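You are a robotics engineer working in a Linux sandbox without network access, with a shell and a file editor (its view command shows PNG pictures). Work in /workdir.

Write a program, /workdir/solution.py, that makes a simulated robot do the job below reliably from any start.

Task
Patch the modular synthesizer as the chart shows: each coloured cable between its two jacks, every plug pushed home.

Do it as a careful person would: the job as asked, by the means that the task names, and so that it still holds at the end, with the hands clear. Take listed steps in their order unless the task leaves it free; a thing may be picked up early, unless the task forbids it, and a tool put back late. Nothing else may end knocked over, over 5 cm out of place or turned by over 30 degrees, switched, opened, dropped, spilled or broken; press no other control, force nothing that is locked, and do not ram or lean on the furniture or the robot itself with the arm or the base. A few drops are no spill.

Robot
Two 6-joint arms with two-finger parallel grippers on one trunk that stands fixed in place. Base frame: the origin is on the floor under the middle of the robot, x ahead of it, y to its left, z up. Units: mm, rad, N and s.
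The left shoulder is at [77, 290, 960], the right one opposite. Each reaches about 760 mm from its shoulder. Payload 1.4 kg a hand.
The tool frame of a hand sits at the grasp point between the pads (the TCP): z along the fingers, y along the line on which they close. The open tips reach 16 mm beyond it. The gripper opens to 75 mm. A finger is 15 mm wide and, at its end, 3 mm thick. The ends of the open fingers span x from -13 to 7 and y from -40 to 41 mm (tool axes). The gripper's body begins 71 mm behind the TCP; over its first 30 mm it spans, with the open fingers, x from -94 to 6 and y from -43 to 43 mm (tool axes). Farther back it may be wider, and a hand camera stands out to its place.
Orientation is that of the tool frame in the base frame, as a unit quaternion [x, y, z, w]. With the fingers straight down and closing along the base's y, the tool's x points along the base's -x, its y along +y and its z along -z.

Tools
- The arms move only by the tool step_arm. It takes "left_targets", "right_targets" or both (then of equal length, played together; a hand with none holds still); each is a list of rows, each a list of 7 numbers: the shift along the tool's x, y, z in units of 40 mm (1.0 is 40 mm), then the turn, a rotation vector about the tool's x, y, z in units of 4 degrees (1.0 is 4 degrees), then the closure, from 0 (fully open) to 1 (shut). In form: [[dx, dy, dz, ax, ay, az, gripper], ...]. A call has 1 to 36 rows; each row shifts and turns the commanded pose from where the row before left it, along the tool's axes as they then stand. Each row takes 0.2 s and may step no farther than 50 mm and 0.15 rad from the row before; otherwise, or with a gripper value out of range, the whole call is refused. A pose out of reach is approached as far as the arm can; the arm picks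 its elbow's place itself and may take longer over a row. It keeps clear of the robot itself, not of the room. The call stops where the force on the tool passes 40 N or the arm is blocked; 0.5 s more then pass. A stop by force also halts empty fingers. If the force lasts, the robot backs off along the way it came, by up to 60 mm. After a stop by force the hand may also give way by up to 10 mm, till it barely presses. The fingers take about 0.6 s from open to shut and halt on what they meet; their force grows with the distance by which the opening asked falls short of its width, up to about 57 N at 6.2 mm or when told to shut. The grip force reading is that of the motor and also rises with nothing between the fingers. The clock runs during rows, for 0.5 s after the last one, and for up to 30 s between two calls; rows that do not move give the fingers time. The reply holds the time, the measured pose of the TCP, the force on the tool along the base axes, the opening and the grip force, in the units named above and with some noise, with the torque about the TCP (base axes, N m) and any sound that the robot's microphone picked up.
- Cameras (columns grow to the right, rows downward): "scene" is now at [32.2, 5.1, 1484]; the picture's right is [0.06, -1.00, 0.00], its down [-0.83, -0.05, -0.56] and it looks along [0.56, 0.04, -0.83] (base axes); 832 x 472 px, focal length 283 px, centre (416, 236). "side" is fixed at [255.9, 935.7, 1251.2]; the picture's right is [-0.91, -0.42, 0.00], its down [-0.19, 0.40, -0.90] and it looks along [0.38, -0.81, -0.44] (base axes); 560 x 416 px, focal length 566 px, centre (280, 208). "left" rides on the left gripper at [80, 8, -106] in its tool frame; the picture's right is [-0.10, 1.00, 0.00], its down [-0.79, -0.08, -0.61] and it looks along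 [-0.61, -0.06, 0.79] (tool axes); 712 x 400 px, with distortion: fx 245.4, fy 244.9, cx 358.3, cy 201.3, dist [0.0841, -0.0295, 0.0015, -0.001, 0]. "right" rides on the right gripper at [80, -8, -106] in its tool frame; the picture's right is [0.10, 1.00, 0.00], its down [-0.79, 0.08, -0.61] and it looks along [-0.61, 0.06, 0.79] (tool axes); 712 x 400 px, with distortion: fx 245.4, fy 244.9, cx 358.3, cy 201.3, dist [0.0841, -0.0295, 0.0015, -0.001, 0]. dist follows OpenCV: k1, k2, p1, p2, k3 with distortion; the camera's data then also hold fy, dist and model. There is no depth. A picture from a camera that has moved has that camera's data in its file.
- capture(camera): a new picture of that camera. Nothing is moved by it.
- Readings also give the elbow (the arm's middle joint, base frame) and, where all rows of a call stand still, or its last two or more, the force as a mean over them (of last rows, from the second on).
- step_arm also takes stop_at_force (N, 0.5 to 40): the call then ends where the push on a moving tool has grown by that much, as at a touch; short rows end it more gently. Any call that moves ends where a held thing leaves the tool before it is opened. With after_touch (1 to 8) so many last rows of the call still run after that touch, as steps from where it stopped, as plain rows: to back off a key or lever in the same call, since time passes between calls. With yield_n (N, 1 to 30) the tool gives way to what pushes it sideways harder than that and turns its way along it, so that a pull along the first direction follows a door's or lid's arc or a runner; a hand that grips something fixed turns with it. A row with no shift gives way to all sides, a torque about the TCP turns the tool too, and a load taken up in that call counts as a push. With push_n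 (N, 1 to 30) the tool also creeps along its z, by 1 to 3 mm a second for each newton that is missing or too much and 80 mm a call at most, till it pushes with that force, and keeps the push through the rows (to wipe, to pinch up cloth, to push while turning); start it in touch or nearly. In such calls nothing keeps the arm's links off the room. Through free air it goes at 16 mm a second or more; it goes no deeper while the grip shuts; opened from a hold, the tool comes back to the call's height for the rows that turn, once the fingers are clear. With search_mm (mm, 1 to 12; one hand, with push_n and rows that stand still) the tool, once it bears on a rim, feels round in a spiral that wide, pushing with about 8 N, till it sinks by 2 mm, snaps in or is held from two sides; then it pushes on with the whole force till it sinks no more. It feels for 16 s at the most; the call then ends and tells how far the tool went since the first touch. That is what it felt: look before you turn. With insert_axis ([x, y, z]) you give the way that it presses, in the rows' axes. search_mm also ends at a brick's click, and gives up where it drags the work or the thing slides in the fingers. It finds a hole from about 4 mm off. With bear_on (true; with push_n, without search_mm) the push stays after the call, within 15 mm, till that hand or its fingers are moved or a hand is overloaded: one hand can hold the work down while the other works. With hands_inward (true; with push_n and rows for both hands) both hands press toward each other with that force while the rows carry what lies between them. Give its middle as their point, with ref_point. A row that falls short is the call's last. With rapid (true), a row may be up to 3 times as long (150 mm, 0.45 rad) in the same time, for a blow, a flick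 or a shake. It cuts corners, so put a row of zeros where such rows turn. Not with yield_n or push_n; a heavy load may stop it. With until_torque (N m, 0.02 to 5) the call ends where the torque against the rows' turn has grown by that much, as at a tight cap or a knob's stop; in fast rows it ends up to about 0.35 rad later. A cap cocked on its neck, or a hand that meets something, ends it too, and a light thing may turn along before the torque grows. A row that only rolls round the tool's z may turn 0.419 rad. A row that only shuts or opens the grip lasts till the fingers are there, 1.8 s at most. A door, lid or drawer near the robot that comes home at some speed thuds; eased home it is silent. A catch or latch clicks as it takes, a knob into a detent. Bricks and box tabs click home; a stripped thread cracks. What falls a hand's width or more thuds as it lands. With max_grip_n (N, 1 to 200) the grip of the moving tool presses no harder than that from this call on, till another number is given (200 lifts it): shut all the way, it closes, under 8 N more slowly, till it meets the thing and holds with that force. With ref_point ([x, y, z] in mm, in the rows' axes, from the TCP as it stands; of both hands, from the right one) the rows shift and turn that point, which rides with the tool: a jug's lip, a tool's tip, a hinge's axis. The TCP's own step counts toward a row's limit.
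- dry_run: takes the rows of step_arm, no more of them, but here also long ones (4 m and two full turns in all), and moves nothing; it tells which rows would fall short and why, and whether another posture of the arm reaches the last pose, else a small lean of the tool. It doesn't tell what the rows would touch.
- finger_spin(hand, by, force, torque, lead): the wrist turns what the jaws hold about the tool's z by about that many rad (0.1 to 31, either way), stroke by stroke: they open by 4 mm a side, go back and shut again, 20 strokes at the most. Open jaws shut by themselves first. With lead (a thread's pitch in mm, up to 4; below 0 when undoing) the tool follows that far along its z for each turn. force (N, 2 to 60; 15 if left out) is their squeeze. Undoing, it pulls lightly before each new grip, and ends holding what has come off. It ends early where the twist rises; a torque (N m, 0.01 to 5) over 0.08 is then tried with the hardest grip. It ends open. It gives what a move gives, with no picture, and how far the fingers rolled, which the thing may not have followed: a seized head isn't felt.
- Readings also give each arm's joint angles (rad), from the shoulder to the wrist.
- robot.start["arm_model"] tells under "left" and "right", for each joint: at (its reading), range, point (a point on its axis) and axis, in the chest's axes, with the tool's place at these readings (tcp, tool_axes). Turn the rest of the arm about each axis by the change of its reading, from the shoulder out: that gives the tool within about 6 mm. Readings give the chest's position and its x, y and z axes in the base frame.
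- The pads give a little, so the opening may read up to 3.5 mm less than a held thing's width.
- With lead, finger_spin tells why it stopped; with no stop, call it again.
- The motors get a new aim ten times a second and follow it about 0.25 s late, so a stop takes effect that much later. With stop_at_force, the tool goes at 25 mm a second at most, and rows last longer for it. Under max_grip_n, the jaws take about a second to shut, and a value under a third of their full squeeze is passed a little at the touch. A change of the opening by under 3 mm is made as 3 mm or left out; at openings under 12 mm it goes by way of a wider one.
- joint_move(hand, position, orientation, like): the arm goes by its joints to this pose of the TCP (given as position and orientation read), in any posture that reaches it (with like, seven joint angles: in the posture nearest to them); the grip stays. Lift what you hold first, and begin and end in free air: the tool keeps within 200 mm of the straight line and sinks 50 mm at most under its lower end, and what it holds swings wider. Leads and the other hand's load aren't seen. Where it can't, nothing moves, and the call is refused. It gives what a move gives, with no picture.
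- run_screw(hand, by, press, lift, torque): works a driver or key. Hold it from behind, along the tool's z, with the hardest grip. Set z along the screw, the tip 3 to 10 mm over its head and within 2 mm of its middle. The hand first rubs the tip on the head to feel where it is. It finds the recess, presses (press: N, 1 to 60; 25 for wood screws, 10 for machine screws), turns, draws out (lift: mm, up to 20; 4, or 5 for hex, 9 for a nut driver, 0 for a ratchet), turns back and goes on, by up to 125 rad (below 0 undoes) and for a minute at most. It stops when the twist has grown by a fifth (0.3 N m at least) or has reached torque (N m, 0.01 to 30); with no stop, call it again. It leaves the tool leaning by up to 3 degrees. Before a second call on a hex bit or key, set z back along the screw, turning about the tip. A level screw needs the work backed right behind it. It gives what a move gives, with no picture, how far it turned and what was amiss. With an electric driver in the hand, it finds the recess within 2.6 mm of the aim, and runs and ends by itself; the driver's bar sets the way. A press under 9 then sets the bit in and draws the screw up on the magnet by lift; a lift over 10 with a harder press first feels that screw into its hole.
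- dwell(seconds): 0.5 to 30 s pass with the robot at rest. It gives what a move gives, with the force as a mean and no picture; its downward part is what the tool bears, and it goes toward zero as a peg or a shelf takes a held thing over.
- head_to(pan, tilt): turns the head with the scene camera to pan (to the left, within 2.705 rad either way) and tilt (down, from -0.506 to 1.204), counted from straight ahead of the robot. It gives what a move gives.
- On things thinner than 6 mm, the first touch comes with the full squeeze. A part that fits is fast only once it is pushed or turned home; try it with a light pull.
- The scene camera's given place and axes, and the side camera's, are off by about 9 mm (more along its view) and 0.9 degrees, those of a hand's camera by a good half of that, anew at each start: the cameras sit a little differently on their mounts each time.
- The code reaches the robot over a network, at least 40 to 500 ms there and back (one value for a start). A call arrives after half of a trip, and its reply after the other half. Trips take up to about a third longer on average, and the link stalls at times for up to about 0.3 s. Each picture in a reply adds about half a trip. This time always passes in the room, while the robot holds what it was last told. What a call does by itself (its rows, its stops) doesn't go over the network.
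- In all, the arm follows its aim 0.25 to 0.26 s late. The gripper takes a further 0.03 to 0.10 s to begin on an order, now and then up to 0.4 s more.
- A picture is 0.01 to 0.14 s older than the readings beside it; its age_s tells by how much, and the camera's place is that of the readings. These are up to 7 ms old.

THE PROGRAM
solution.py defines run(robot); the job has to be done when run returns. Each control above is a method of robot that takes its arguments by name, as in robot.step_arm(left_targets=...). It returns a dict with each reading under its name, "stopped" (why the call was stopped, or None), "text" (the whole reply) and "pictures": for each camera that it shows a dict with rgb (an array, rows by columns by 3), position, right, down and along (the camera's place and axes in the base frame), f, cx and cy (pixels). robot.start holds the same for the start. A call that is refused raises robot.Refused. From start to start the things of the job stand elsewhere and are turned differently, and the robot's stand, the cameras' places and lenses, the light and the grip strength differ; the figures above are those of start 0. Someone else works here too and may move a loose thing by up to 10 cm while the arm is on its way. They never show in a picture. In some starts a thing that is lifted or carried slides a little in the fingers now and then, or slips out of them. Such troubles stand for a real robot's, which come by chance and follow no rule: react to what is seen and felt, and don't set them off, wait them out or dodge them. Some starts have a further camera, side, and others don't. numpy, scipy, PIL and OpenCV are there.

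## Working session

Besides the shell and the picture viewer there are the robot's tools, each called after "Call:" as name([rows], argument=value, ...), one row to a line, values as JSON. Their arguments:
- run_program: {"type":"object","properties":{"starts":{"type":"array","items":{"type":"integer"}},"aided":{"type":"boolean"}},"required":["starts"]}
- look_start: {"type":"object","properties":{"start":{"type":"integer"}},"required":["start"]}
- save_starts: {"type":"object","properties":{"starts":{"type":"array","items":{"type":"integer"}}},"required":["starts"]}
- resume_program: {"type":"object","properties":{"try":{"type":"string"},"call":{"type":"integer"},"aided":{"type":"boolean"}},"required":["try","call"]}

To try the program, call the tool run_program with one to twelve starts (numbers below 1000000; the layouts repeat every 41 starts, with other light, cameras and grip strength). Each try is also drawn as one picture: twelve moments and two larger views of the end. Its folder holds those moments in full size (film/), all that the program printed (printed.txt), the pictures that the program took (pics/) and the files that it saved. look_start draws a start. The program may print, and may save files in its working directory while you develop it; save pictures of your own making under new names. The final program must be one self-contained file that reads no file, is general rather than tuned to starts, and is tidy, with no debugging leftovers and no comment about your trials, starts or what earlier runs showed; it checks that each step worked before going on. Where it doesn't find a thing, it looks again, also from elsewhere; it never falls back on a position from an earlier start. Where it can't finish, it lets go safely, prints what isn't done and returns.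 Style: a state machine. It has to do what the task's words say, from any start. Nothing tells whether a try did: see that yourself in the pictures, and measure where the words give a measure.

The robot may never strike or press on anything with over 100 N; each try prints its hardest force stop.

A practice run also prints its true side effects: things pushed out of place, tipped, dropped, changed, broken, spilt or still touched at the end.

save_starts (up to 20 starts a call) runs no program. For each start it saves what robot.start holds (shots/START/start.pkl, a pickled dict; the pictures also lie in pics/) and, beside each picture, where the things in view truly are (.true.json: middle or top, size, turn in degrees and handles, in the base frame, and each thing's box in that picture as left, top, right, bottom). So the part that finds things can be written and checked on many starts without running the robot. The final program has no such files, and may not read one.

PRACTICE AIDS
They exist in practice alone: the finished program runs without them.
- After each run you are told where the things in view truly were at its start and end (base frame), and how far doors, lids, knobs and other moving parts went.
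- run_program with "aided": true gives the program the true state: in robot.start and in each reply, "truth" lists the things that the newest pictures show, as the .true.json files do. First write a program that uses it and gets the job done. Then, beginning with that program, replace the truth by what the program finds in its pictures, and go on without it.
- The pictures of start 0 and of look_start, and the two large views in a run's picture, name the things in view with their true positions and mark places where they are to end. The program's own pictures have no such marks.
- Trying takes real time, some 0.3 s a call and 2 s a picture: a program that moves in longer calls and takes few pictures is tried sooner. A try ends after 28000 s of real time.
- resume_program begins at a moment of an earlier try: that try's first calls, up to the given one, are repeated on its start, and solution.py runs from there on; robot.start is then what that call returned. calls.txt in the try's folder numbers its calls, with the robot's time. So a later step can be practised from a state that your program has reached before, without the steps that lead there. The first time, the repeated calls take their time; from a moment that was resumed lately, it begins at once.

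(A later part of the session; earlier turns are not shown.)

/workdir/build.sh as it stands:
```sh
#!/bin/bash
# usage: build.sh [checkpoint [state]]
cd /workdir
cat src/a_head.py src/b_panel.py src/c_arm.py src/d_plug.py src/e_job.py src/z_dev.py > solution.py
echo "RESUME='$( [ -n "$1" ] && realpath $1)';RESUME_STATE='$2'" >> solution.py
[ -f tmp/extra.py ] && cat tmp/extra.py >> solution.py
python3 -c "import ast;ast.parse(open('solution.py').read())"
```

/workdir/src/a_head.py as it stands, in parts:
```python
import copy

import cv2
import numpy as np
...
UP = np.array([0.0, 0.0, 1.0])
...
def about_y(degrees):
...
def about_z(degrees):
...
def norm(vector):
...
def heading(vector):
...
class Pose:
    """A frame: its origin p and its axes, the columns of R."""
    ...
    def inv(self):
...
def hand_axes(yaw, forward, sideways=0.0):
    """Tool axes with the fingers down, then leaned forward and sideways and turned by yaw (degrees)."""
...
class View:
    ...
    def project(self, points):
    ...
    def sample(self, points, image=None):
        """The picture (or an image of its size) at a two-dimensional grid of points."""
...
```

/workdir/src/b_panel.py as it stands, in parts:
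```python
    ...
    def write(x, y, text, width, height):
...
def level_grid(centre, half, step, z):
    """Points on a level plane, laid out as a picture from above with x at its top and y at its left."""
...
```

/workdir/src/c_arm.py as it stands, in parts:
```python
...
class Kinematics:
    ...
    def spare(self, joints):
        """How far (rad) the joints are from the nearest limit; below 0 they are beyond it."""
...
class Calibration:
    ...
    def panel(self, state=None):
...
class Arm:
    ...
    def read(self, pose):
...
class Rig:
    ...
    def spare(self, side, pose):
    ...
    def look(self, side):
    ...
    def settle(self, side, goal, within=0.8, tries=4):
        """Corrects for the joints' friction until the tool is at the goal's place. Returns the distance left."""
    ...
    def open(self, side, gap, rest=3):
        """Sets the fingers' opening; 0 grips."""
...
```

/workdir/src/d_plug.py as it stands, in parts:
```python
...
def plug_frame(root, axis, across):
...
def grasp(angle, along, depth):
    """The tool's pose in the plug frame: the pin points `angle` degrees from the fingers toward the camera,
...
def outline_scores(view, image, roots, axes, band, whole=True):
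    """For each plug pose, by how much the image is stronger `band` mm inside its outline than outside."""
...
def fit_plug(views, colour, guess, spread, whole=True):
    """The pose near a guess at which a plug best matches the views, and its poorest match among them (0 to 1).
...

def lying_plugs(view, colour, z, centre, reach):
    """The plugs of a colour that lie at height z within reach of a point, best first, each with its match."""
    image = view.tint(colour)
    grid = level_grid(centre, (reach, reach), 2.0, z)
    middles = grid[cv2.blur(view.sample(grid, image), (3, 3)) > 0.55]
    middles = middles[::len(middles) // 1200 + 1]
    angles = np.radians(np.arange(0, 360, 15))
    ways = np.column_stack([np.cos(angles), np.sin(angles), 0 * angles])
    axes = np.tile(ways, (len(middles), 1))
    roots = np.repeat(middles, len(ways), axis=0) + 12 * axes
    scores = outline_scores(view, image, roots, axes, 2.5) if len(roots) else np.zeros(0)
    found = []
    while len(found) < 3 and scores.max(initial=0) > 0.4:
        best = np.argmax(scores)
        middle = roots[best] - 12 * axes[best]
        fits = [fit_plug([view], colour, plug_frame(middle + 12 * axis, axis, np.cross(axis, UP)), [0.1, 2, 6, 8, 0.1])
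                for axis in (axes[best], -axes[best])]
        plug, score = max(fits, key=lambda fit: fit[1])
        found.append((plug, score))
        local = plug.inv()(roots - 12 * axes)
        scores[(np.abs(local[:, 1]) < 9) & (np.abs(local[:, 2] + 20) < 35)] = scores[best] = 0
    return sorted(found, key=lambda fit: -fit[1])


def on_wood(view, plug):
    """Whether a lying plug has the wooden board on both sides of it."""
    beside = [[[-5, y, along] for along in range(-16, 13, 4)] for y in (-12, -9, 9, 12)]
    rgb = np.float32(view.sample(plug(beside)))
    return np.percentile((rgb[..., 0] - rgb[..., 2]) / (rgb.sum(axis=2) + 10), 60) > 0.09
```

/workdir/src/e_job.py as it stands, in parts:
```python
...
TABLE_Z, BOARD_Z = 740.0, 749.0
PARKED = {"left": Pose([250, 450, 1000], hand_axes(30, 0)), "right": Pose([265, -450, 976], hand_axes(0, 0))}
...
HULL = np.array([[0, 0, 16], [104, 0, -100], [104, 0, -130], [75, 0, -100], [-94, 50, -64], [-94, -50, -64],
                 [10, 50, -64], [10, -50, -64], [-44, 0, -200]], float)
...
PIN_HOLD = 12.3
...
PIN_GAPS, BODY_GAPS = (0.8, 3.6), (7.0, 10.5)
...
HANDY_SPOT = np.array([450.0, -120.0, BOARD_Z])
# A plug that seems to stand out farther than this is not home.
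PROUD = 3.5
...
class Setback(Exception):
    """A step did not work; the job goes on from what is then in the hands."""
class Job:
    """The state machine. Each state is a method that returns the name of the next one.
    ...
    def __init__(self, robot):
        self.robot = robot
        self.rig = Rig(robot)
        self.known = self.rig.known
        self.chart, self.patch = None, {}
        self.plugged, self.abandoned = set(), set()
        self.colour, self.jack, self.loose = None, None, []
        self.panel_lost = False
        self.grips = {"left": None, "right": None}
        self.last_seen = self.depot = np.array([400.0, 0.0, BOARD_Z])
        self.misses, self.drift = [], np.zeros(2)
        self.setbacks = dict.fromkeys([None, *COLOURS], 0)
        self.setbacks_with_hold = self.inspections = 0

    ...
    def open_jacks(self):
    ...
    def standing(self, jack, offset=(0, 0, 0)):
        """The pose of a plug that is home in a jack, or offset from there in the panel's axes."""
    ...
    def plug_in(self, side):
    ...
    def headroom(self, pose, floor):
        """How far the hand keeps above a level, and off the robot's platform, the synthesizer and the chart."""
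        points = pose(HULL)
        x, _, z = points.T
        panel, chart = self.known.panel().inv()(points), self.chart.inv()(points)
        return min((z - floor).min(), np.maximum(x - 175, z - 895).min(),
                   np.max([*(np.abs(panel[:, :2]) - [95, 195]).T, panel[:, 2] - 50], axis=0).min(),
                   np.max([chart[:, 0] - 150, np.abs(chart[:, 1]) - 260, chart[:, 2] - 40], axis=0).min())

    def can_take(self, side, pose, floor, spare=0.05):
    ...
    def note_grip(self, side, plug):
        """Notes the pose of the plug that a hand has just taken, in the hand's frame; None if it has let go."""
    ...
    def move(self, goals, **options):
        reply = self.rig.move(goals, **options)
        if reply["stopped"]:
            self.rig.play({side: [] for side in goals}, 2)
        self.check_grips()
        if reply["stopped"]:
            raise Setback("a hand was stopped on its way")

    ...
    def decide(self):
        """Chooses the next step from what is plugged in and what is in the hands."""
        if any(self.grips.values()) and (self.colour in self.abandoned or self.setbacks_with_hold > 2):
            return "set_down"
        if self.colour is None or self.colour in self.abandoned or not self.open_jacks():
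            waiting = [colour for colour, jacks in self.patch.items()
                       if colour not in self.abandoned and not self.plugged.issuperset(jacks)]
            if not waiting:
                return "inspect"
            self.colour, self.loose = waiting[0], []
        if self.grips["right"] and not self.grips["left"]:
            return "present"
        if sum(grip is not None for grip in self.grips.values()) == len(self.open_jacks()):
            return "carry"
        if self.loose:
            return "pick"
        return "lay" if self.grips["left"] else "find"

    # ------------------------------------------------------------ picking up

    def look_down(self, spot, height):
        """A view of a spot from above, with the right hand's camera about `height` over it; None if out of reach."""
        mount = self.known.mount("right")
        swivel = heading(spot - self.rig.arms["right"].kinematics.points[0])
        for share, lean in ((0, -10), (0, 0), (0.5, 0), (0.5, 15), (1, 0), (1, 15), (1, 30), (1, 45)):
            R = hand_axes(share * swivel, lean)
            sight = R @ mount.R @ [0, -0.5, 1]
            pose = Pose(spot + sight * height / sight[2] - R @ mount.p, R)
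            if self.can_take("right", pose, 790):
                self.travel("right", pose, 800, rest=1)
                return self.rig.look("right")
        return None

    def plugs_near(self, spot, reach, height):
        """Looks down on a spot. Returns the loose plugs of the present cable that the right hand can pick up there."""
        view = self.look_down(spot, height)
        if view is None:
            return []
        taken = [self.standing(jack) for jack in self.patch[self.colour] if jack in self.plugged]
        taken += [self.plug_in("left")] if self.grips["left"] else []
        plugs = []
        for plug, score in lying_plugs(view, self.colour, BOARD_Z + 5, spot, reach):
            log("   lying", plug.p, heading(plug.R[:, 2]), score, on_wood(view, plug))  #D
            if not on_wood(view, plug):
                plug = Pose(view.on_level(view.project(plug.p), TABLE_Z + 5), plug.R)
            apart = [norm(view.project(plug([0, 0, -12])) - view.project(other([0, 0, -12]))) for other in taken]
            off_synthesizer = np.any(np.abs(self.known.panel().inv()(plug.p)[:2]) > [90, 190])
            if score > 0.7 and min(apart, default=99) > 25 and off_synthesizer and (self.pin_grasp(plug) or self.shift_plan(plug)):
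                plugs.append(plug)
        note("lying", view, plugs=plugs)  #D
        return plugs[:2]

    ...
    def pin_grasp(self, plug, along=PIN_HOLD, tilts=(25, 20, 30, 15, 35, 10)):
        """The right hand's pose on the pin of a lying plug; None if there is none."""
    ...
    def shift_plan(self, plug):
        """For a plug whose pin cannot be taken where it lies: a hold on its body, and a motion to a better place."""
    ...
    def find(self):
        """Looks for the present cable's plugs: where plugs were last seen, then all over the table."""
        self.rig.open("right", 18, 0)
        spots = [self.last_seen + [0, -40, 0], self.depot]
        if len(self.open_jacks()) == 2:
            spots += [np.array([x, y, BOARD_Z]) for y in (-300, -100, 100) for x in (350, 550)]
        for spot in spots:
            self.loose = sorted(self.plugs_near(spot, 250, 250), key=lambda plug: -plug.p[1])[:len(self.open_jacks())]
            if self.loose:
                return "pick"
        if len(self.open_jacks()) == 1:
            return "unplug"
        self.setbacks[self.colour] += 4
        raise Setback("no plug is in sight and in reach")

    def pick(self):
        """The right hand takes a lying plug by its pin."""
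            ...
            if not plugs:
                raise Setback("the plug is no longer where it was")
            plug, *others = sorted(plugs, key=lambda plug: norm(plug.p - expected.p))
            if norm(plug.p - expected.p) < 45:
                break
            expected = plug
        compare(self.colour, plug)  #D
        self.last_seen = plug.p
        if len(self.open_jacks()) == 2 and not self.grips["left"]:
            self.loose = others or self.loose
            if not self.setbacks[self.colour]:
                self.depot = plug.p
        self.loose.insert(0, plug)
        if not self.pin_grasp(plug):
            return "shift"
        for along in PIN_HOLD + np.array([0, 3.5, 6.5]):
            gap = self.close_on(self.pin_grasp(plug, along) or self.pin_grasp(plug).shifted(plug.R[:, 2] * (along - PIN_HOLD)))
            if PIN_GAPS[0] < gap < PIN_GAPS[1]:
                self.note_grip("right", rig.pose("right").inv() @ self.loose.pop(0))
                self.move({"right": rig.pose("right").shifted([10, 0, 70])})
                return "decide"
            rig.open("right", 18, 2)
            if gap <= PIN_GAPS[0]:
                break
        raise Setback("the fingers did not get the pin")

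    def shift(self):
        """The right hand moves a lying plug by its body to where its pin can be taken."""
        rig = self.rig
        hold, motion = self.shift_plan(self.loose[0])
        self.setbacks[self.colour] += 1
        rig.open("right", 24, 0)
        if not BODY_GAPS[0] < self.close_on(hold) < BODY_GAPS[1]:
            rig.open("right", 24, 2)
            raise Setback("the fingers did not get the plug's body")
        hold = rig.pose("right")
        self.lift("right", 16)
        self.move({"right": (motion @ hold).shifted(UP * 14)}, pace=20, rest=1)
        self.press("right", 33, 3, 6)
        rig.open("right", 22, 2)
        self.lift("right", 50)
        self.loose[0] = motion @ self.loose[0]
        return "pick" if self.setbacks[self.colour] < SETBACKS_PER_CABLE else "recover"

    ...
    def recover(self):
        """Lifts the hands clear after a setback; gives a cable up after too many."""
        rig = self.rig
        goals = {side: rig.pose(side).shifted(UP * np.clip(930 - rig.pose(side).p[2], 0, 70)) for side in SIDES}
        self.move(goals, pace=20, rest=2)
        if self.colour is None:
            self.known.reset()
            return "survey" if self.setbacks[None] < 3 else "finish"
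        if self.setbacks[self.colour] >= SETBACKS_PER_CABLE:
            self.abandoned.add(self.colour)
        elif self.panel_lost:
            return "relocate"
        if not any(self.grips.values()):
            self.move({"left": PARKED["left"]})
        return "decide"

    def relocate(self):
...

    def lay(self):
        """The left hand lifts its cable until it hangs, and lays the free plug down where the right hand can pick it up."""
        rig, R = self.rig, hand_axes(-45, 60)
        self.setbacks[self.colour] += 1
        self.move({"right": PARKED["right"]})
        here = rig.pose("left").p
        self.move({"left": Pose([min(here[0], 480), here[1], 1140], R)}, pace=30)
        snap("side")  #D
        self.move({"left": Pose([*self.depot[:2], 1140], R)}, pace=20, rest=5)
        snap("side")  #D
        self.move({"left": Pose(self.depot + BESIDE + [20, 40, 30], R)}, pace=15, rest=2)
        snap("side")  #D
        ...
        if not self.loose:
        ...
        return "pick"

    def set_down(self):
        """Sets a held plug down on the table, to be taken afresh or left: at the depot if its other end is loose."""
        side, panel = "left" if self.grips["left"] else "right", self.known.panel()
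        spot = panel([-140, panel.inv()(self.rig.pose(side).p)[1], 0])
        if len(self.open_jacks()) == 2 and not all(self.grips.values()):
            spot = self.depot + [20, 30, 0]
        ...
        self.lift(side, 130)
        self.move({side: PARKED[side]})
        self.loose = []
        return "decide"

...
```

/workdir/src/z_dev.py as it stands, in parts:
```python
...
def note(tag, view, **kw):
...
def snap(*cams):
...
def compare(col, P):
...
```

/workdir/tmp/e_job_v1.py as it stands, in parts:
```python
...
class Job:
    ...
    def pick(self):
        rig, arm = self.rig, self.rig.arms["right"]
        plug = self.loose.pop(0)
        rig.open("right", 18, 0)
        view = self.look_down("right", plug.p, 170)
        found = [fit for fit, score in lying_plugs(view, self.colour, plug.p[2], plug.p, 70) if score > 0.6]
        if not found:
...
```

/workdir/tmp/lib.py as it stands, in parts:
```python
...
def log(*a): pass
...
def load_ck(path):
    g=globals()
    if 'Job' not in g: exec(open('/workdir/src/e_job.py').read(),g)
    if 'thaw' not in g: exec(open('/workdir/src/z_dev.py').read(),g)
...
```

```bash
cd /workdir && W=200 bash tmp/L 28 5026 374 392; grep -n "" runs/028_start5026/calls.txt | sed -n 380,388p | cut -c1-400;  W=200 bash tmp/L 26 136 308 322
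```

```text
[374 t679] ===== decide red
[374 t679] ===== pick red
[376 t683] lying [482.85 56.63 754. ] -121.79 0.96 True
[376 t683] lying [491.68 -9.02 754. ] -145.23 0.93 True
[376 t683] lying [522.59 100.49 754. ] 38.49 0.47 True
[384 t694] # step_arm {} ['stopped in row 1 (right hand): the force on the tool passed its limit at 40 N (the readings are from after the stop); the commanded pose is now the measured one']
[384 t694] gap 1.9 [-3.4 0.6 -4.18]
[385 t696] ===== decide red
[385 t696] ===== present red
[385 t696] station [547.17 135.43 852.78] [ 0.22 0.84 -0.5 ]
[386 t700] ===== take red
[389 t702] take 1.0 [-0.69 -3.66 2.69] [0.34 0.31 0. ]
[392 t708] gaps 8.8 1.9
380:380 689.2 s step_arm
381:381 690.2 s step_arm
382:382 692.2 s step_arm
383:383 693.3 s step_arm
384:384 694.3 s step_arm
385:385 696.0 s step_arm
386:386 699.6 s step_arm
387:387 699.9 s capture
388:388 702.5 s step_arm
[309 t449] lying [ 456.84 -244.29 754. ] -174.04 1.0 True
[309 t449] lying [ 452.47 -208.28 754. ] -174.28 1.0 True
[309 t449] ===== pick purple
[311 t451] lying [ 453.74 -208.01 754. ] -173.87 1.0 True
[311 t451] lying [ 457.98 -244.12 754.01] -173.77 1.0 True
[317 t459] # step_arm {} ['stopped in row 1 (right hand): the force on the tool passed its limit at 40 N (the readings are from after the stop); the commanded pose is now the measured one']
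[317 t459] gap 1.8 [-4.96 0.45 -1.92]
[318 t460] ===== decide purple
[318 t460] ===== present purple
[318 t460] station [ 523.02 -162.64 853.14] [ 0.22 0.84 -0.5 ]
[319 t464] ===== take purple
[322 t466] take 0.88 [ 2.34 1.12 -5.74] [ 2.21 0.39 -0.01]
```

```bash
cd /workdir && W=160 bash tmp/L 28 2071 36 84; grep -l "===== \(lay\|shift\)" runs/02[4-6]*/log.txt
```

```text
[36 t75] right 7 [1.04 1.02 1. ]
[37 t80] [469.65 343.55 788. ] -12.28
[37 t80] ===== decide None
[37 t80] ===== find green
[39 t82] lying [429.14 89.93 754. ] 178.95 1.0 True
[39 t82] lying [429.7 126.55 754. ] 178.35 1.0 True
[39 t82] ===== pick green
[41 t86] lying [432.65 126.91 754. ] 178.75 1.0 True
[41 t86] lying [432.31 89.88 754. ] 179.29 1.0 True
[47 t95] gap 2.0 [-1.81 -0.08 -2.83]
[48 t96] ===== decide green
[48 t96] ===== present green
[48 t96] station [437.95 70.82 850.63] [ 0.22 0.84 -0.5 ]
[49 t100] ===== take green
[52 t103] take 0.99 [2.86 0.16 2.23] [ 0.29 -0.07 -0. ]
[55 t107] gaps 8.8 2.0
[57 t110] ===== decide green
[57 t110] ===== lay green
[66 t130] lying [501.94 105.43 754. ] -124.68 0.96 True
[66 t130] lying [542.54 152.09 754. ] 43.48 0.44 False
[66 t130] lying [578.93 191.29 754.03] 42.61 0.35 False
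[66 t130] ===== pick green
[68 t132] lying [503.31 101.43 754. ] -124.84 0.96 True
[68 t132] lying [558.27 172.72 754. ] 51.63 0.47 False
[68 t132] lying [603.41 213.69 754. ] 45.95 0.45 False
[76 t142] gap 8.6 [-4.37 -0.42 -2.85]
runs/024_start14/log.txt
runs/025_start32/log.txt
runs/026_start1359/log.txt
runs/026_start303/log.txt
```

```bash
cd /workdir && for r in 024_start14 025_start32 026_start1359 026_start303; do echo $r; grep -B12 -m1 "===== \(lay\|shift\)" runs/$r/log.txt | sed -E 's/ w[0-9]+\]/]/; s/ +/ /g' | grep -E "lying|=====|^\[[0-9]+ t[0-9]+\] \[" | cut -c1-100; grep -E "^\[[0-9]+ t[0-9]+ w[0-9]+\] \[" runs/$r/log.txt; done
```

```text
024_start14
[41 t94] lying [482.24 27.15 754. ] 176.34 1.0 True
[41 t94] lying [484.75 63.58 754.01] 176.32 1.0 False
[49 t106] ===== decide green
[49 t106] ===== present green
[50 t111] ===== take green
[61 t125] ===== decide green
[61 t125] ===== lay green
[37 t88 w49] [524.68 295.24 788.  ] -8.41
025_start32
[207 t358] ===== decide yellow
[207 t358] ===== find red
[209 t363] lying [ 303.55 -121.33 754. ] 170.74 1.0 True
[209 t363] lying [308.73 -85.34 754.01] 170.51 1.0 True
[209 t363] lying [413.42 95.71 754. ] 177.01 0.58 False
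[209 t363] ===== pick red
[211 t366] lying [307.71 -84.5 754. ] 171.42 1.0 True
[211 t366] lying [ 302.67 -120.43 754. ] 171.3 1.0 True
[211 t366] lying [ 411.85 -133.74 754. ] 165.53 0.42 True
[211 t366] ===== shift red
[37 t89 w49] [487.85 277.8  788.  ] 1.73
026_start1359
[39 t82] lying [453.48 92.85 754. ] 170.68 0.98 True
[39 t82] ===== pick green
[41 t86] lying [458.66 128.46 754. ] 170.63 1.0 True
[41 t86] lying [454.43 91.84 754. ] 171.03 1.0 True
[49 t98] ===== decide green
[49 t98] ===== present green
[50 t102] ===== take green
[61 t115] ===== decide green
[61 t115] ===== lay green
[37 t80 w56] [576.39 353.96 788.  ] -7.18
026_start303
[39 t76] lying [413.66 112.91 754. ] 174.91 0.98 True
[39 t76] ===== pick green
[41 t79] lying [419.83 153.1 754. ] 170.29 1.0 True
[41 t79] lying [415.57 117.06 753.99] 170.78 1.0 True
[49 t90] ===== decide green
[49 t90] ===== present green
[50 t94] ===== take green
[60 t105] ===== decide green
[60 t105] ===== lay green
[37 t74 w54] [473.34 382.79 788.  ] -4.93
```

```bash
cd /workdir && cp -r src tmp/src_v1 && python3 - <<'EOF'
import re
p='src/d_plug.py'; s=open(p).read()
a=s.index('def lying_plugs'); b=s.index('def on_wood')
s=s[:a]+'''def pointing(azimuths, tilt):
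    """Unit vectors that lean from straight down by `tilt` toward each azimuth."""
    return np.array([about_z(azimuth) @ about_y(-tilt) @ -UP for azimuth in azimuths])


def search_plugs(views, colour, middles, ways, spread):
    """Plugs with their middle at one of these points and their pin about one of these ways: best first, with their match."""
    middles = middles[::len(middles) * len(ways) // 30000 + 1]
    if not len(middles):
        return []
    axes, middles = np.tile(ways, (len(middles), 1)), np.repeat(middles, len(ways), axis=0)
    scores = np.min([outline_scores(view, view.tint(colour), middles + 12 * axes, axes, 2.5) for view in views], axis=0)
    found = []
    while len(found) < 3 and scores.max() > 0.4:
        best = np.argmax(scores)
        guesses = [plug_frame(middles[best] + 12 * axis, axis, np.cross(axis, UP)) for axis in (axes[best], -axes[best])]
        plug, score = max((fit_plug(views, colour, guess, spread) for guess in guesses), key=lambda fit: fit[1])
        found.append((plug, score))
        local = plug.inv()(middles)
        scores[(np.hypot(local[:, 0], local[:, 1]) < 9) & (np.abs(local[:, 2] + 20) < 35)] = scores[best] = 0
    return sorted(found, key=lambda fit: -fit[1])


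def lying_plugs(view, colour, z, centre, reach):
    """The plugs of a colour that lie at height z within reach of a point."""
    grid = level_grid(centre, (reach, reach), 2.0, z)
    middles = grid[cv2.blur(view.sample(grid, view.tint(colour)), (3, 3)) > 0.55]
    return search_plugs([view], colour, middles, pointing(range(0, 360, 15), 90), [0.1, 2, 6, 8, 0.1])


def hanging_plugs(views, colour, centre):
    """The plugs of a colour that hang near a point and are seen in two of the views."""
    def thick(view):
        tint = view.tint(colour)
        return view.sample(grid, cv2.blur(tint, (5, 5)) - cv2.blur(tint, (31, 31))) > 0.4

    grid = np.vstack([level_grid(centre, (120, 120), 3.0, centre[2] + z) for z in range(-90, 150, 3)])
    ways = np.vstack([pointing(np.arange(0, 360, 1200 / tilt), tilt) for tilt in (10, 27, 44, 61, 78)])
    found = []
    for (first, in_first), (second, in_second) in combinations([(view, thick(view)) for view in views], 2):
        found += search_plugs([first, second], colour, grid[in_first & in_second], ways, [2, 2, 6, 8, 8])
    return sorted(found, key=lambda fit: -fit[1])


'''+s[b:]
open(p,'w').write(s)
p='src/a_head.py'; s=open(p).read()
s=s.replace('import copy\n','import copy\nfrom itertools import combinations\n',1)
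open(p,'w').write(s)

p='src/e_job.py'; s=open(p).read()
def rep(a,b,n=1):
    global s
    assert s.count(a)>=1,a
    assert n!=1 or s.count(a)==1,a
    s=s.replace(a,b)
rep('setbacks_with_hold','setbacks_in_a_row',0)
rep('''# A plug that seems to stand''','''# Where the left hand holds a cable up, and how far under it the free plug then hangs.
HANG, DANGLE = np.array([520.0, -20.0, 1300.0]), 340.0
# A plug that seems to stand''')
rep('''        """How far the hand keeps above a level, and off the robot's platform, the synthesizer and the chart."""''',
'''        """How far the hand keeps above a level, and off the robot's platform, the synthesizer, its plugs and the chart."""''')
rep('''                   np.max([*(np.abs(panel[:, :2]) - [95, 195]).T, panel[:, 2] - 50], axis=0).min(),
''','''                   np.max([*(np.abs(panel[:, :2]) - [95, 195]).T, panel[:, 2] - 15], axis=0).min(),
                   np.max([*(np.abs(panel[:, :2]) - [95, 155]).T, panel[:, 2] - 50], axis=0).min(),
''')
rep('''        if reply["stopped"]:
            raise Setback("a hand was stopped on its way")
''','''        if reply["stopped"] or "would meet" in reply["text"]:
            raise Setback("a hand was stopped on its way")

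    def park_empty_hands(self):
        goals = {side: PARKED[side] for side, grip in self.grips.items() if not grip}
        if goals:
            self.move(goals)
''')
rep('self.setbacks_in_a_row > 2):','self.setbacks_in_a_row > 3):')
rep('''        if self.loose:
            return "pick"
        return "lay" if self.grips["left"] else "find"
''','''        if len(self.open_jacks()) == 1:
            return "unplug"
        if self.grips["left"]:
            return "pick" if self.loose and not self.setbacks_in_a_row else "hang"
        return "pick" if self.loose else "find"
''')
rep('''    def look_down(self, spot, height):
        """A view of a spot from above, with the right hand's camera about `height` over it; None if out of reach."""
        mount = self.known.mount("right")
        swivel''','''    def viewpoint(self, R, spot, height):
        """The right hand's pose with these axes that shows a spot beyond its fingers, from `height` above it."""
        mount = self.known.mount("right")
        sight = R @ mount.R @ [0, -0.5, 1]
        return Pose(spot + sight * height / sight[2] - R @ mount.p, R)

    def look_down(self, spot, height):
        """A view of a spot from above; None if it is out of reach."""
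        swivel''')
rep('''            R = hand_axes(share * swivel, lean)
            sight = R @ mount.R @ [0, -0.5, 1]
            pose = Pose(spot + sight * height / sight[2] - R @ mount.p, R)
''','''            pose = self.viewpoint(hand_axes(share * swivel, lean), spot, height)
''')
rep('''        taken = [self.standing(jack) for jack in self.patch[self.colour] if jack in self.plugged]
        taken += [self.plug_in("left")] if self.grips["left"] else []
''','')
rep('''            apart = [norm(view.project(plug([0, 0, -12])) - view.project(other([0, 0, -12]))) for other in taken]
''','''            held = self.grips["left"] and norm(view.project(plug.p) - view.project(self.plug_in("left").p)) < 25
''')
rep('score > 0.7 and min(apart, default=99) > 25 and off_synthesizer','score > 0.7 and not held and off_synthesizer')
rep('''        spots = [self.last_seen + [0, -40, 0], self.depot]
        if len(self.open_jacks()) == 2:
            spots += [np.array([x, y, BOARD_Z]) for y in (-300, -100, 100) for x in (350, 550)]
        for spot in spots:
            self.loose = sorted(self.plugs_near(spot, 250, 250), key=lambda plug: -plug.p[1])[:len(self.open_jacks())]
            if self.loose:
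                return "pick"
        if len(self.open_jacks()) == 1:
            return "unplug"
''','''        elsewhere = [np.array([x, y, BOARD_Z]) for y in (-300, -100, 100) for x in (350, 550)]
        for spot in (self.last_seen + [0, -40, 0], self.depot, *elsewhere):
            self.loose = sorted(self.plugs_near(spot, 250, 250), key=lambda plug: -plug.p[1])
            if self.loose:
                return "pick"
''')
rep('''        if len(self.open_jacks()) == 2 and not self.grips["left"]:
            self.loose = others or self.loose
            if not self.setbacks[self.colour]:
                self.depot = plug.p
        self.loose.insert(0, plug)
        if not self.pin_grasp(plug):
            return "shift"
''','''        if not self.grips["left"]:
            self.loose = others or self.loose
            if not self.setbacks[self.colour]:
                self.depot = plug.p
        if not self.pin_grasp(plug) or self.setbacks_in_a_row > 1 and self.shift_plan(plug):
            self.loose.insert(0, plug)
            return "hang" if self.grips["left"] else "shift"
''')
rep('''rig.pose("right").inv() @ self.loose.pop(0))''','''rig.pose("right").inv() @ plug)''')
rep('''                break
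        raise Setback("the fingers did not get the pin")''','''                break
        self.loose.append(plug)
        raise Setback("the fingers did not get the pin")''')
rep('''        hold, motion = self.shift_plan(self.loose[0])
        self.setbacks[self.colour] += 1
''','''        plug = self.loose.pop(0)
        hold, motion = self.shift_plan(plug)
        self.setbacks[self.colour] += 1
''')
rep('''        self.loose[0] = motion @ self.loose[0]
''','''        self.loose.insert(0, motion @ plug)
        self.setbacks_in_a_row = 0
''')
rep('''        if not any(self.grips.values()):
            self.move({"left": PARKED["left"]})
        return "decide"
''','''        self.park_empty_hands()
        return "decide"
''')
a=s.index('    def lay(self):'); b=s.index('    def set_down(self):')
s=s[:a]+'''    def hang(self):
        """The left hand holds its cable up until the free plug hangs in the air; rolled the other way each time."""
        self.loose, here = [], self.rig.pose("left").p
        self.park_empty_hands()
        self.move({"left": Pose([min(here[0], 480), here[1], 1140], hand_axes(-45, 60))}, pace=30)
        roll = about_z(100 * (-1) ** self.setbacks[self.colour])
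        self.move({"left": Pose(HANG, hand_axes(-35, 100) @ roll)}, pace=25, rest=10)
        snap("side", "scene")  #D
        return "catch"

    def catching_frame(self, plug):
        """A hanging plug's frame, turned to where the right hand can take its pin, and that hold; None if there is none."""
        for angle in (115, 105, 95, 88, 82):
            for yaw in (45, 60, 30, 75, 15, 90, 0, 105, -15):
                frame, hold = plug_frame(plug.p, plug.R[:, 2], about_z(yaw)[:, 1]), grasp(angle, PIN_HOLD, 8)
                if all(self.can_take("right", frame @ hold @ Pose([0, 0, -back]), 800, 0.1) for back in (0, 90)):
                    return frame, hold
        return None

    def catch(self):
        """The right hand looks at the hanging plug from three sides and takes it by its pin."""
        rig, views = self.rig, []
        spot = rig.pose("left")([-25, 0, -50]) - DANGLE * UP
        rig.open("right", 26, 0)
        for yaw in (85, 50, 15):
            self.move({"right": self.viewpoint(hand_axes(yaw, 50), spot, 140)}, rest=2)
            views.append(rig.look("right"))
        found = hanging_plugs(views, self.colour, spot)
        log("hanging", spot, [(plug.p, plug.R[:, 2], round(score, 2)) for plug, score in found[:4]]); [note("hanging%d" % i, view, plugs=[f[0] for f in found[:3]]) for i, view in enumerate(views)]  #D
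        plan = next(filter(None, (self.catching_frame(plug) for plug, score in found if score > 0.6)), None)
        if not plan:
            raise Setback("the free plug does not hang where it can be taken")
        plug, hold = plan
        compare(self.colour, plug)  #D
        self.move({"right": plug @ hold @ Pose([0, 0, -90])})
        self.move({"right": plug @ hold @ Pose([0, 0, -35])}, pace=20, rest=2)
        plug, score = fit_plug([rig.look("right")], self.colour, plug, [1.5, 4, 4, 6, 2])
        log("close", score, (plan[0].inv() @ plug).p, hold.R[:, 2], (plug @ hold).R[:, 2]); compare(self.colour, plug)  #D
        if score < 0.5:
            raise Setback("the hanging plug is no longer where it was")
        self.move({"right": plug @ hold}, pace=10, rest=1)
        rig.settle("right", plug @ hold, 1.2)
        rig.open("right", 0, 4)
        log("caught", rig.arms["right"].gap); snap("right")  #D
        if not PIN_GAPS[0] < rig.arms["right"].gap < PIN_GAPS[1]:
            rig.open("right", 26, 2)
            self.move({"right": plug @ hold @ Pose([0, 0, -90])})
            raise Setback("the fingers did not get the hanging plug's pin")
        self.note_grip("right", rig.pose("right").inv() @ plug)
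        self.move({"left": Pose(plug.p + [0, 180, 170], hand_axes(-20, 45))}, pace=25)
        return "decide"

'''+s[b:]
rep('''        spot = panel([-140, panel.inv()(self.rig.pose(side).p)[1], 0])
''','''        self.park_empty_hands()
        spot = panel([-140, panel.inv()(self.rig.pose(side).p)[1], 0])
''')
rep('''        self.move({side: PARKED[side]})
        self.loose = []
''','''        self.park_empty_hands()
        self.loose = []
''')
open(p,'w').write(s)
EOF
cat > tmp/force_catch.py <<'EOF'
_decide=Job.decide
def decide2(self):
    s=_decide(self)
    return 'hang' if s=='pick' and self.grips['left'] else s
Job.decide=decide2
EOF
cp tmp/force_catch.py tmp/extra.py; ./build.sh; cat > tmp/t1.py <<'EOF'
exec(open('/workdir/tmp/lib.py').read())
job=load_ck('/workdir/runs/028_start9046/ck_398_lay.pk'); rig=job.rig
for roll in (100,-100):
    P=Pose(HANG, hand_axes(-35, 100) @ about_z(roll)); print(rig.spare('left',P)); spot=P([-25,0,-50])-DANGLE*UP; print(spot)
    for yaw in (85,50,15):
        V=job.viewpoint(hand_axes(yaw,50),spot,140); print(yaw,V.p,rig.spare('right',V),job.headroom(V,800),norm((V@job.known.mount('right')).p-spot), np.min(np.linalg.norm((V(HULL)-spot)[:,:2],axis=1)))
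    for ax in np.vstack([pointing([0],1),pointing(range(0,360,45),25),pointing(range(0,360,45),50)]):
        r=job.catching_frame(plug_frame(spot,ax,[1,0.3,0])); print(ax, r and (round(np.degrees(np.arccos(r[1].R[2,2]))),round(heading((r[0]@r[1]).R[:,2]))))
    print(rig.spare('left',Pose(spot+[0,180,170],hand_axes(-20,45))))
EOF
python3 tmp/t1.py
```

```text
0.3102014804657969
[466.16 -12.36 947.04]
85 [ 449.99 -130.42 1079.45] 0.17888503286509994 220.3471153792877 289.5631750745775 106.92030135693945
50 [ 385.2   -99.79 1079.45] 0.8600777995175487 169.0603543075788 289.5631750745775 106.92030135693942
15 [ 349.69  -37.54 1079.45] 0.787557460058982 169.0603543075788 289.5631750745775 106.92030135693938
[ 0.02  0.   -1.  ] (88, 45)
[ 0.42  0.   -0.91] (82, 72)
[ 0.3   0.3  -0.91] None
[ 0.    0.42 -0.91] (88, 1)
[-0.3   0.3  -0.91] (105, -4)
[-0.42  0.   -0.91] (115, 0)
[-0.3  -0.3  -0.91] (105, 45)
[-0.   -0.42 -0.91] (115, 78)
[ 0.3  -0.3  -0.91] (95, 62)
[ 0.77  0.   -0.64] (82, 84)
[ 0.54  0.54 -0.64] None
[ 0.    0.77 -0.64] (88, 2)
[-0.54  0.54 -0.64] (115, -2)
[-0.77  0.   -0.64] (115, 31)
[-0.54 -0.54 -0.64] (115, 45)
[-0.   -0.77 -0.64] (115, 59)
[ 0.54 -0.54 -0.64] (115, 92)
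0.6003990532753055
0.2806068795921157
[494.4   27.98 947.04]
85 [ 478.23  -90.08 1079.45] 0.18226422140943632 231.16561366831388 289.5631750745775 106.92030135693945
50 [ 413.44  -59.45 1079.45] 0.8883880485047074 169.0603543075788 289.5631750745775 106.92030135693943
15 [ 377.93    2.8  1079.45] 0.775031279771815 169.0603543075788 289.5631750745775 106.92030135693943
[ 0.02  0.   -1.  ] (88, 45)
[ 0.42  0.   -0.91] (88, 89)
[ 0.3   0.3  -0.91] None
[ 0.    0.42 -0.91] (88, 1)
[-0.3   0.3  -0.91] (105, 10)
[-0.42  0.   -0.91] (115, 12)
[-0.3  -0.3  -0.91] (115, 45)
[-0.   -0.42 -0.91] (115, 78)
[ 0.3  -0.3  -0.91] (105, 80)
[ 0.77  0.   -0.64] (88, 88)
[ 0.54  0.54 -0.64] None
[ 0.    0.77 -0.64] (88, 2)
[-0.54  0.54 -0.64] (115, 12)
[-0.77  0.   -0.64] (115, 31)
[-0.54 -0.54 -0.64] (115, 45)
[-0.   -0.77 -0.64] (115, 59)
[ 0.54 -0.54 -0.64] (115, 78)
0.5772997807856464
```

Call:
run_program(starts=[2071,220,5026,9046], aided=true)

```text
start 2071: the program ran to its end; ended at 2517 s after 1461 calls; force stops 0; side effects: none; picture: runs/030_start2071/film.png
truly, at the start (base frame, mm): yellow synth cable middle [551.0, 29.0, 751.0]; yellow mini plug middle [440.0, 49.0, 754.0], turned -91.0 degrees; yellow mini plug middle [439.0, 13.0, 754.0], turned -91.0 degrees; red synth cable middle [549.0, -41.0, 751.0]; red mini plug middle [439.0, -21.0, 754.0], turned -91.0 degrees; red mini plug middle [438.0, -57.0, 754.0], turned -91.0 degrees; blue synth cable middle [547.0, -181.0, 751.0]; blue mini plug middle [437.0, -161.0, 754.0], turned -91.0 degrees; blue mini plug middle [436.0, -197.0, 754.0], turned -91.0 degrees; green synth cable middle [552.0, 99.0, 751.0]; green mini plug middle [441.0, 119.0, 754.0], turned -91.0 degrees;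 green mini plug middle [440.0, 83.0, 754.0], turned -91.0 degrees; purple synth cable middle [548.0, -111.0, 751.0]; purple mini plug middle [438.0, -91.0, 754.0], turned -91.0 degrees; purple mini plug middle [437.0, -127.0, 754.0], turned -91.0 degrees; modular gain knob middle [477.0, 201.0, 796.0], turned to 218.0 degrees (shut 0.0, open 270.0)
truly, at the end (base frame, mm): yellow synth cable middle [469.0, 440.0, 808.0]; yellow mini plug middle [452.0, 494.0, 799.0], turned -172.0 degrees; yellow mini plug middle [438.0, 429.0, 799.0], turned 178.0 degrees; red synth cable middle [523.0, -24.0, 754.0]; red mini plug middle [523.0, -41.0, 754.0], turned 147.0 degrees; red mini plug middle [610.0, 71.0, 754.0], turned 127.0 degrees; blue synth cable middle [475.0, -197.0, 753.0]; blue mini plug middle [454.0, -227.0, 746.0], turned 68.0 degrees; blue mini plug middle [471.0, -87.0, 754.0], turned -166.0 degrees; green synth cable middle [477.0, 116.0, 770.0]; green mini plug middle [526.0, 112.0, 754.0], turned -150.0 degrees; green mini plug middle [479.0, 182.0, 793.0], turned -67.0 degrees; purple synth cable middle [493.0, 35.0, 756.0]; purple mini plug middle [502.0, 7.0, 754.0], turned 136.0 degrees; purple mini plug middle [439.0, -50.0, 754.0], turned 118.0 degrees; modular synthesizer middle [470.0, 338.0, 765.0], turned -102.0 degrees
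truly, parts that move: modular gain knob turns from 0 (shut) to 270 (open) degrees: 218 at the start, 218 to 218 on the way, 218 at the end; modular cutoff knob turns from 0 (shut) to 270 (open) degrees: 144 at the start, 144 to 144 on the way, 144 at the end; modular decay knob turns from 0 (shut) to 270 (open) degrees: 181 at the start, 181 to 181 on the way, 181 at the end; modular tune knob turns from 0 (shut) to 270 (open) degrees: 107 at the start, 107 to 107 on the way, 107 at the end; modular tempo knob turns from 0 (shut) to 270 (open) degrees: 70 at the start, 70 to 70 on the way, 70 at the end
ingers did not get the hanging plug's pin
green, catch: a hand was stopped on its way
green, catch: the fingers did not get the hanging plug's pin
green, catch: a hand was stopped on its way
green, catch: the fingers did not get the hanging plug's pin
green, catch: a hand was stopped on its way
green, pick: the fingers did not get the pin
green, pick: the plug is no longer where it was
green, take: the plug is not seen in the right hand
green, take: the left hand did not get the plug
yellow, catch: the fingers did not get the hanging plug's pin
yellow, catch: a hand was stopped on its way
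yellow, catch: the fingers did not get the hanging plug's pin
yellow, catch: a hand was stopped on its way
red, catch: the fingers did not get the hanging plug's pin
red, catch: a hand was stopped on its way
red, catch: the fingers did not get the hanging plug's pin
red, catch: a hand was stopped on its way
red, pick: the fingers did not get the pin
red, catch: a hand was stopped on its way
red, catch: the fingers did not get the hanging plug's pin
red, catch: a hand was stopped on its way
red, catch: the fingers did not get the hanging plug's pin
red, catch: a hand was stopped on its way
purple, catch: the fingers did not get the hanging plug's pin
purple, catch: a hand was stopped on its way
purple, catch: the fingers did not get the hanging plug's pin
purple, catch: a hand was stopped on its way
purple, pick: the fingers did not get the pin
purple, pick: the fingers did not get the pin
purple, pick: the fingers did not get the pin
purple, catch: the fingers did not get the hanging plug's pin
purple, catch: a hand was stopped on its way
purple, catch: the fingers did not get the hanging plug's pin
purple, catch: a hand was stopped on its way
blue, catch: the fingers did not get the hanging plug's pin
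blue, catch: a hand was stopped on its way
blue, catch: the fingers did not get the hanging plug's pin
blue, catch: a hand was stopped on its way
blue, pick: the fingers did not get the pin
blue, catch: the fingers did not get the hanging plug's pin
blue, catch: a hand was stopped on its way
blue, catch: the fingers did not get the hanging plug's pin
blue, catch: a hand was stopped on its way
blue, pick: the plug is no longer where it was
blue, catch: a hand was stopped on its way
Not done: green in ENVELOPE GATE, green in STEPS CLOCK, red in FILTER INPUT, red in OSCILLATOR RAMP, purple in VOLUME LEVEL, purple in ENVELOPE OUTPUT, blue in VOLUME INPUT, blue in FILTER OUTPUT

start 220: the program ran to its end; ended at 1683 s after 1023 calls; force stops 0; side effects: none; picture: runs/030_start220/film.png
truly, at the start (base frame, mm): yellow synth cable middle [622.0, -37.0, 751.0]; yellow mini plug middle [511.0, -21.0, 754.0], turned -89.0 degrees; yellow mini plug middle [511.0, -57.0, 754.0], turned -89.0 degrees; red synth cable middle [623.0, -107.0, 751.0]; red mini plug middle [512.0, -91.0, 754.0], turned -89.0 degrees; red mini plug middle [512.0, -127.0, 754.0], turned -89.0 degrees; blue synth cable middle [625.0, -247.0, 751.0]; blue mini plug middle [514.0, -231.0, 754.0], turned -89.0 degrees; blue mini plug middle [515.0, -267.0, 754.0], turned -89.0 degrees; green synth cable middle [621.0, 33.0, 751.0]; green mini plug middle [510.0, 49.0, 754.0], turned -89.0 degrees; green mini plug middle [510.0, 13.0, 754.0], turned -89.0 degrees; purple synth cable middle [624.0, -177.0, 751.0]; purple mini plug middle [513.0, -161.0, 754.0], turned -89.0 degrees; purple mini plug middle [514.0, -197.0, 754.0], turned -89.0 degrees; modular gain knob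 middle [531.0, 163.0, 796.0], turned to 218.0 degrees (shut 0.0, open 270.0)
truly, at the end (base frame, mm): yellow synth cable middle [468.0, 413.0, 810.0]; yellow mini plug middle [483.0, 389.0, 799.0], turned -18.0 degrees; yellow mini plug middle [494.0, 454.0, 799.0], turned 44.0 degrees; red synth cable middle [513.0, 305.0, 812.0]; red mini plug middle [472.0, 324.0, 799.0], turned -8.0 degrees; red mini plug middle [477.0, 356.0, 799.0], turned 36.0 degrees; blue synth cable middle [435.0, 233.0, 810.0]; blue mini plug middle [449.0, 194.0, 799.0], turned -41.0 degrees; blue mini plug middle [466.0, 291.0, 799.0], turned 25.0 degrees; green synth cable middle [530.0, 339.0, 813.0]; green mini plug middle [460.0, 259.0, 799.0], turned -8.0 degrees; green mini plug middle [533.0, 431.0, 799.0], turned 34.0 degrees; purple synth cable middle [495.0, 196.0, 811.0]; purple mini plug middle [455.0, 226.0, 799.0], turned 13.0 degrees; purple mini plug middle [488.0, 171.0, 799.0], turned 141.0 degrees; modular tempo knob middle [576.0, 423.0, 796.0], turned to 70.0 degrees (shut 0.0, open 270.0)
truly, parts that move: modular gain knob turns from 0 (shut) to 270 (open) degrees: 218 at the start, 218 to 218 on the way, 218 at the end; modular cutoff knob turns from 0 (shut) to 270 (open) degrees: 144 at the start, 144 to 144 on the way, 144 at the end; modular decay knob turns from 0 (shut) to 270 (open) degrees: 181 at the start, 181 to 181 on the way, 181 at the end; modular tune knob turns from 0 (shut) to 270 (open) degrees: 107 at the start, 107 to 107 on the way, 107 at the end; modular tempo knob turns from 0 (shut) to 270 (open) degrees: 70 at the start, 70 to 70 on the way, 70 at the end
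green, catch: the fingers did not get the hanging plug's pin
green, catch: a hand was stopped on its way
yellow, catch: the fingers did not get the hanging plug's pin
yellow, catch: a hand was stopped on its way
red, catch: the fingers did not get the hanging plug's pin
red, catch: a hand was stopped on its way
purple, pick: the fingers did not get the pin
purple, catch: a hand was stopped on its way
purple, catch: the fingers did not get the hanging plug's pin
purple, catch: a hand was stopped on its way
purple, catch: the fingers did not get the hanging plug's pin
purple, catch: a hand was stopped on its way
purple, catch: the fingers did not get the hanging plug's pin
purple, catch: a hand was stopped on its way
blue, catch: the fingers did not get the hanging plug's pin
blue, catch: a hand was stopped on its way
blue, catch: the fingers did not get the hanging plug's pin
blue, catch: a hand was stopped on its way
blue, catch: a hand was stopped on its way
The patch is complete.

start 5026: the program ran to its end; ended at 2071 s after 1076 calls; force stops 0; side effects: modular blue a on the floor; modular blue b on the floor; picture: runs/030_start5026/film.png
truly, at the start (base frame, mm): yellow synth cable middle [579.0, 59.0, 751.0]; yellow mini plug middle [468.0, 75.0, 754.0], turned -89.0 degrees; yellow mini plug middle [469.0, 39.0, 754.0], turned -89.0 degrees; red synth cable middle [581.0, -11.0, 751.0]; red mini plug middle [469.0, 5.0, 754.0], turned -89.0 degrees; red mini plug middle [470.0, -31.0, 754.0], turned -89.0 degrees; blue synth cable middle [583.0, -151.0, 751.0]; blue mini plug middle [472.0, -135.0, 754.0], turned -89.0 degrees; blue mini plug middle [473.0, -171.0, 754.0], turned -89.0 degrees; green synth cable middle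 [578.0, 129.0, 751.0]; green mini plug middle [467.0, 145.0, 754.0], turned -89.0 degrees; green mini plug middle [467.0, 109.0, 754.0], turned -89.0 degrees; purple synth cable middle [582.0, -81.0, 751.0]; purple mini plug middle [471.0, -65.0, 754.0], turned -89.0 degrees; purple mini plug middle [471.0, -101.0, 754.0], turned -89.0 degrees; modular gain knob middle [624.0, 268.0, 796.0], turned to 218.0 degrees (shut 0.0, open 270.0)
truly, at the end (base frame, mm): yellow synth cable middle [508.0, 497.0, 810.0]; yellow mini plug middle [528.0, 478.0, 799.0], turned -4.0 degrees; yellow mini plug middle [525.0, 544.0, 799.0], turned 48.0 degrees; red synth cable middle [597.0, 23.0, 756.0]; red mini plug middle [582.0, 17.0, 754.0], turned 20.0 degrees; red mini plug middle [524.0, 57.0, 755.0], turned 142.0 degrees; blue synth cable middle [395.0, -386.0, 21.0]; blue mini plug middle [479.0, -372.0, 5.0], turned -146.0 degrees; blue mini plug middle [433.0, -431.0, 22.0], turned 139.0 degrees; green synth cable middle [591.0, 445.0, 821.0]; green mini plug middle [534.0, 346.0, 799.0], turned -4.0 degrees; green mini plug middle [568.0, 529.0, 799.0], turned -43.0 degrees; purple synth cable middle [586.0, 268.0, 817.0]; purple mini plug middle [580.0, 266.0, 799.0], turned 138.0 degrees; purple mini plug middle [536.0, 313.0, 799.0], turned 116.0 degrees; modular synthesizer middle [582.0, 398.0, 765.0], turned -87.0 degrees
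truly, parts that move: modular gain knob turns from 0 (shut) to 270 (open) degrees: 218 at the start, 218 to 218 on the way, 218 at the end; modular decay knob turns from 0 (shut) to 270 (open) degrees: 181 at the start, 181 to 181 on the way, 181 at the end; modular tempo knob turns from 0 (shut) to 270 (open) degrees: 70 at the start, 70 to 70 on the way, 70 at the end; modular tune knob turns from 0 (shut) to 270 (open) degrees: 107 at the start, 107 to 107 on the way, 107 at the end; modular cutoff knob turns from 0 (shut) to 270 (open) degrees: 144 at the start, 144 to 144 on the way, 144 at the end
yellow, catch: the fingers did not get the hanging plug's pin
yellow, catch: a hand was stopped on its way
red, catch: the fingers did not get the hanging plug's pin
red, catch: a hand was stopped on its way
red, catch: the fingers did not get the hanging plug's pin
red, catch: a hand was stopped on its way
red, take: the plug is not seen in the right hand
red, take: the plug is not seen in the right hand
red, take: the plug is not seen in the right hand
red, take: the plug is not seen in the right hand
red, catch: a hand was stopped on its way
purple, catch: the fingers did not get the hanging plug's pin
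purple, catch: a hand was stopped on its way
purple, catch: the fingers did not get the hanging plug's pin
purple, catch: a hand was stopped on its way
purple, catch: a hand was stopped on its way
blue, catch: the fingers did not get the hanging plug's pin
blue, catch: a hand was stopped on its way
blue, catch: the fingers did not get the hanging plug's pin
blue, catch: a hand was stopped on its way
blue, catch: a hand was stopped on its way
blue, recover: a hand was stopped on its way
blue, catch: a hand was stopped on its way
blue, recover: a hand was stopped on its way
blue, pick: the fingers did not get the pin
blue, catch: a hand was stopped on its way
blue, catch: the fingers did not get the hanging plug's pin
blue, catch: a hand was stopped on its way
Not done: red in FILTER INPUT, red in OSCILLATOR RAMP, blue in VOLUME INPUT, blue in FILTER OUTPUT

start 9046: the program ran to its end; ended at 1117 s after 572 calls; force stops 0; side effects: none; picture: runs/030_start9046/film.png
truly, at the start (base frame, mm): yellow synth cable middle [494.0, -80.0, 751.0]; yellow mini plug middle [383.0, -66.0, 754.0], turned -88.0 degrees; yellow mini plug middle [384.0, -102.0, 754.0], turned -88.0 degrees; red synth cable middle [497.0, -149.0, 751.0]; red mini plug middle [385.0, -136.0, 754.0], turned -88.0 degrees; red mini plug middle [386.0, -172.0, 754.0], turned -88.0 degrees; blue synth cable middle [502.0, -289.0, 751.0]; blue mini plug middle [390.0, -276.0, 754.0], turned -88.0 degrees; blue mini plug middle [392.0, -311.0, 754.0], turned -88.0 degrees; green synth cable middle [492.0, -10.0, 751.0]; green mini plug middle [380.0, 4.0, 754.0], turned -88.0 degrees; green mini plug middle [381.0, -32.0, 754.0], turned -88.0 degrees; purple synth cable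 middle [499.0, -220.0, 751.0]; purple mini plug middle [388.0, -206.0, 754.0], turned -88.0 degrees; purple mini plug middle [389.0, -242.0, 754.0], turned -88.0 degrees; cable board middle [470.0, -151.0, 744.0], turned -88.0 degrees
truly, at the end (base frame, mm): yellow synth cable middle [497.0, 422.0, 821.0]; yellow mini plug middle [443.0, 361.0, 799.0], turned 7.0 degrees; yellow mini plug middle [443.0, 427.0, 799.0], turned -52.0 degrees; red synth cable middle [508.0, 326.0, 818.0]; red mini plug middle [443.0, 295.0, 799.0], turned -2.0 degrees; red mini plug middle [443.0, 328.0, 799.0], turned -61.0 degrees; blue synth cable middle [426.0, 195.0, 809.0]; blue mini plug middle [444.0, 163.0, 799.0], turned -5.0 degrees; blue mini plug middle [443.0, 262.0, 799.0], turned 32.0 degrees; green synth cable middle [505.0, 321.0, 816.0]; green mini plug middle [443.0, 229.0, 799.0], turned 6.0 degrees; green mini plug middle [485.0, 411.0, 799.0], turned 0.0 degrees; purple synth cable middle [486.0, 128.0, 808.0]; purple mini plug middle [486.0, 147.0, 799.0], turned -12.0 degrees; purple mini plug middle [444.0, 196.0, 799.0], turned -52.0 degrees; modular tempo knob middle [529.0, 411.0, 796.0], turned to 70.0 degrees (shut 0.0, open 270.0)
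truly, parts that move: modular tempo knob turns from 0 (shut) to 270 (open) degrees: 70 at the start, 70 to 70 on the way, 70 at the end; modular decay knob turns from 0 (shut) to 270 (open) degrees: 181 at the start, 181 to 181 on the way, 181 at the end; modular tune knob turns from 0 (shut) to 270 (open) degrees: 107 at the start, 107 to 107 on the way, 107 at the end; modular gain knob turns from 0 (shut) to 270 (open) degrees: 218 at the start, 218 to 218 on the way, 218 at the end; modular cutoff knob turns from 0 (shut) to 270 (open) degrees: 144 at the start, 144 to 144 on the way, 144 at the end
blue, catch: the fingers did not get the hanging plug's pin
blue, catch: a hand was stopped on its way
The patch is complete.
```

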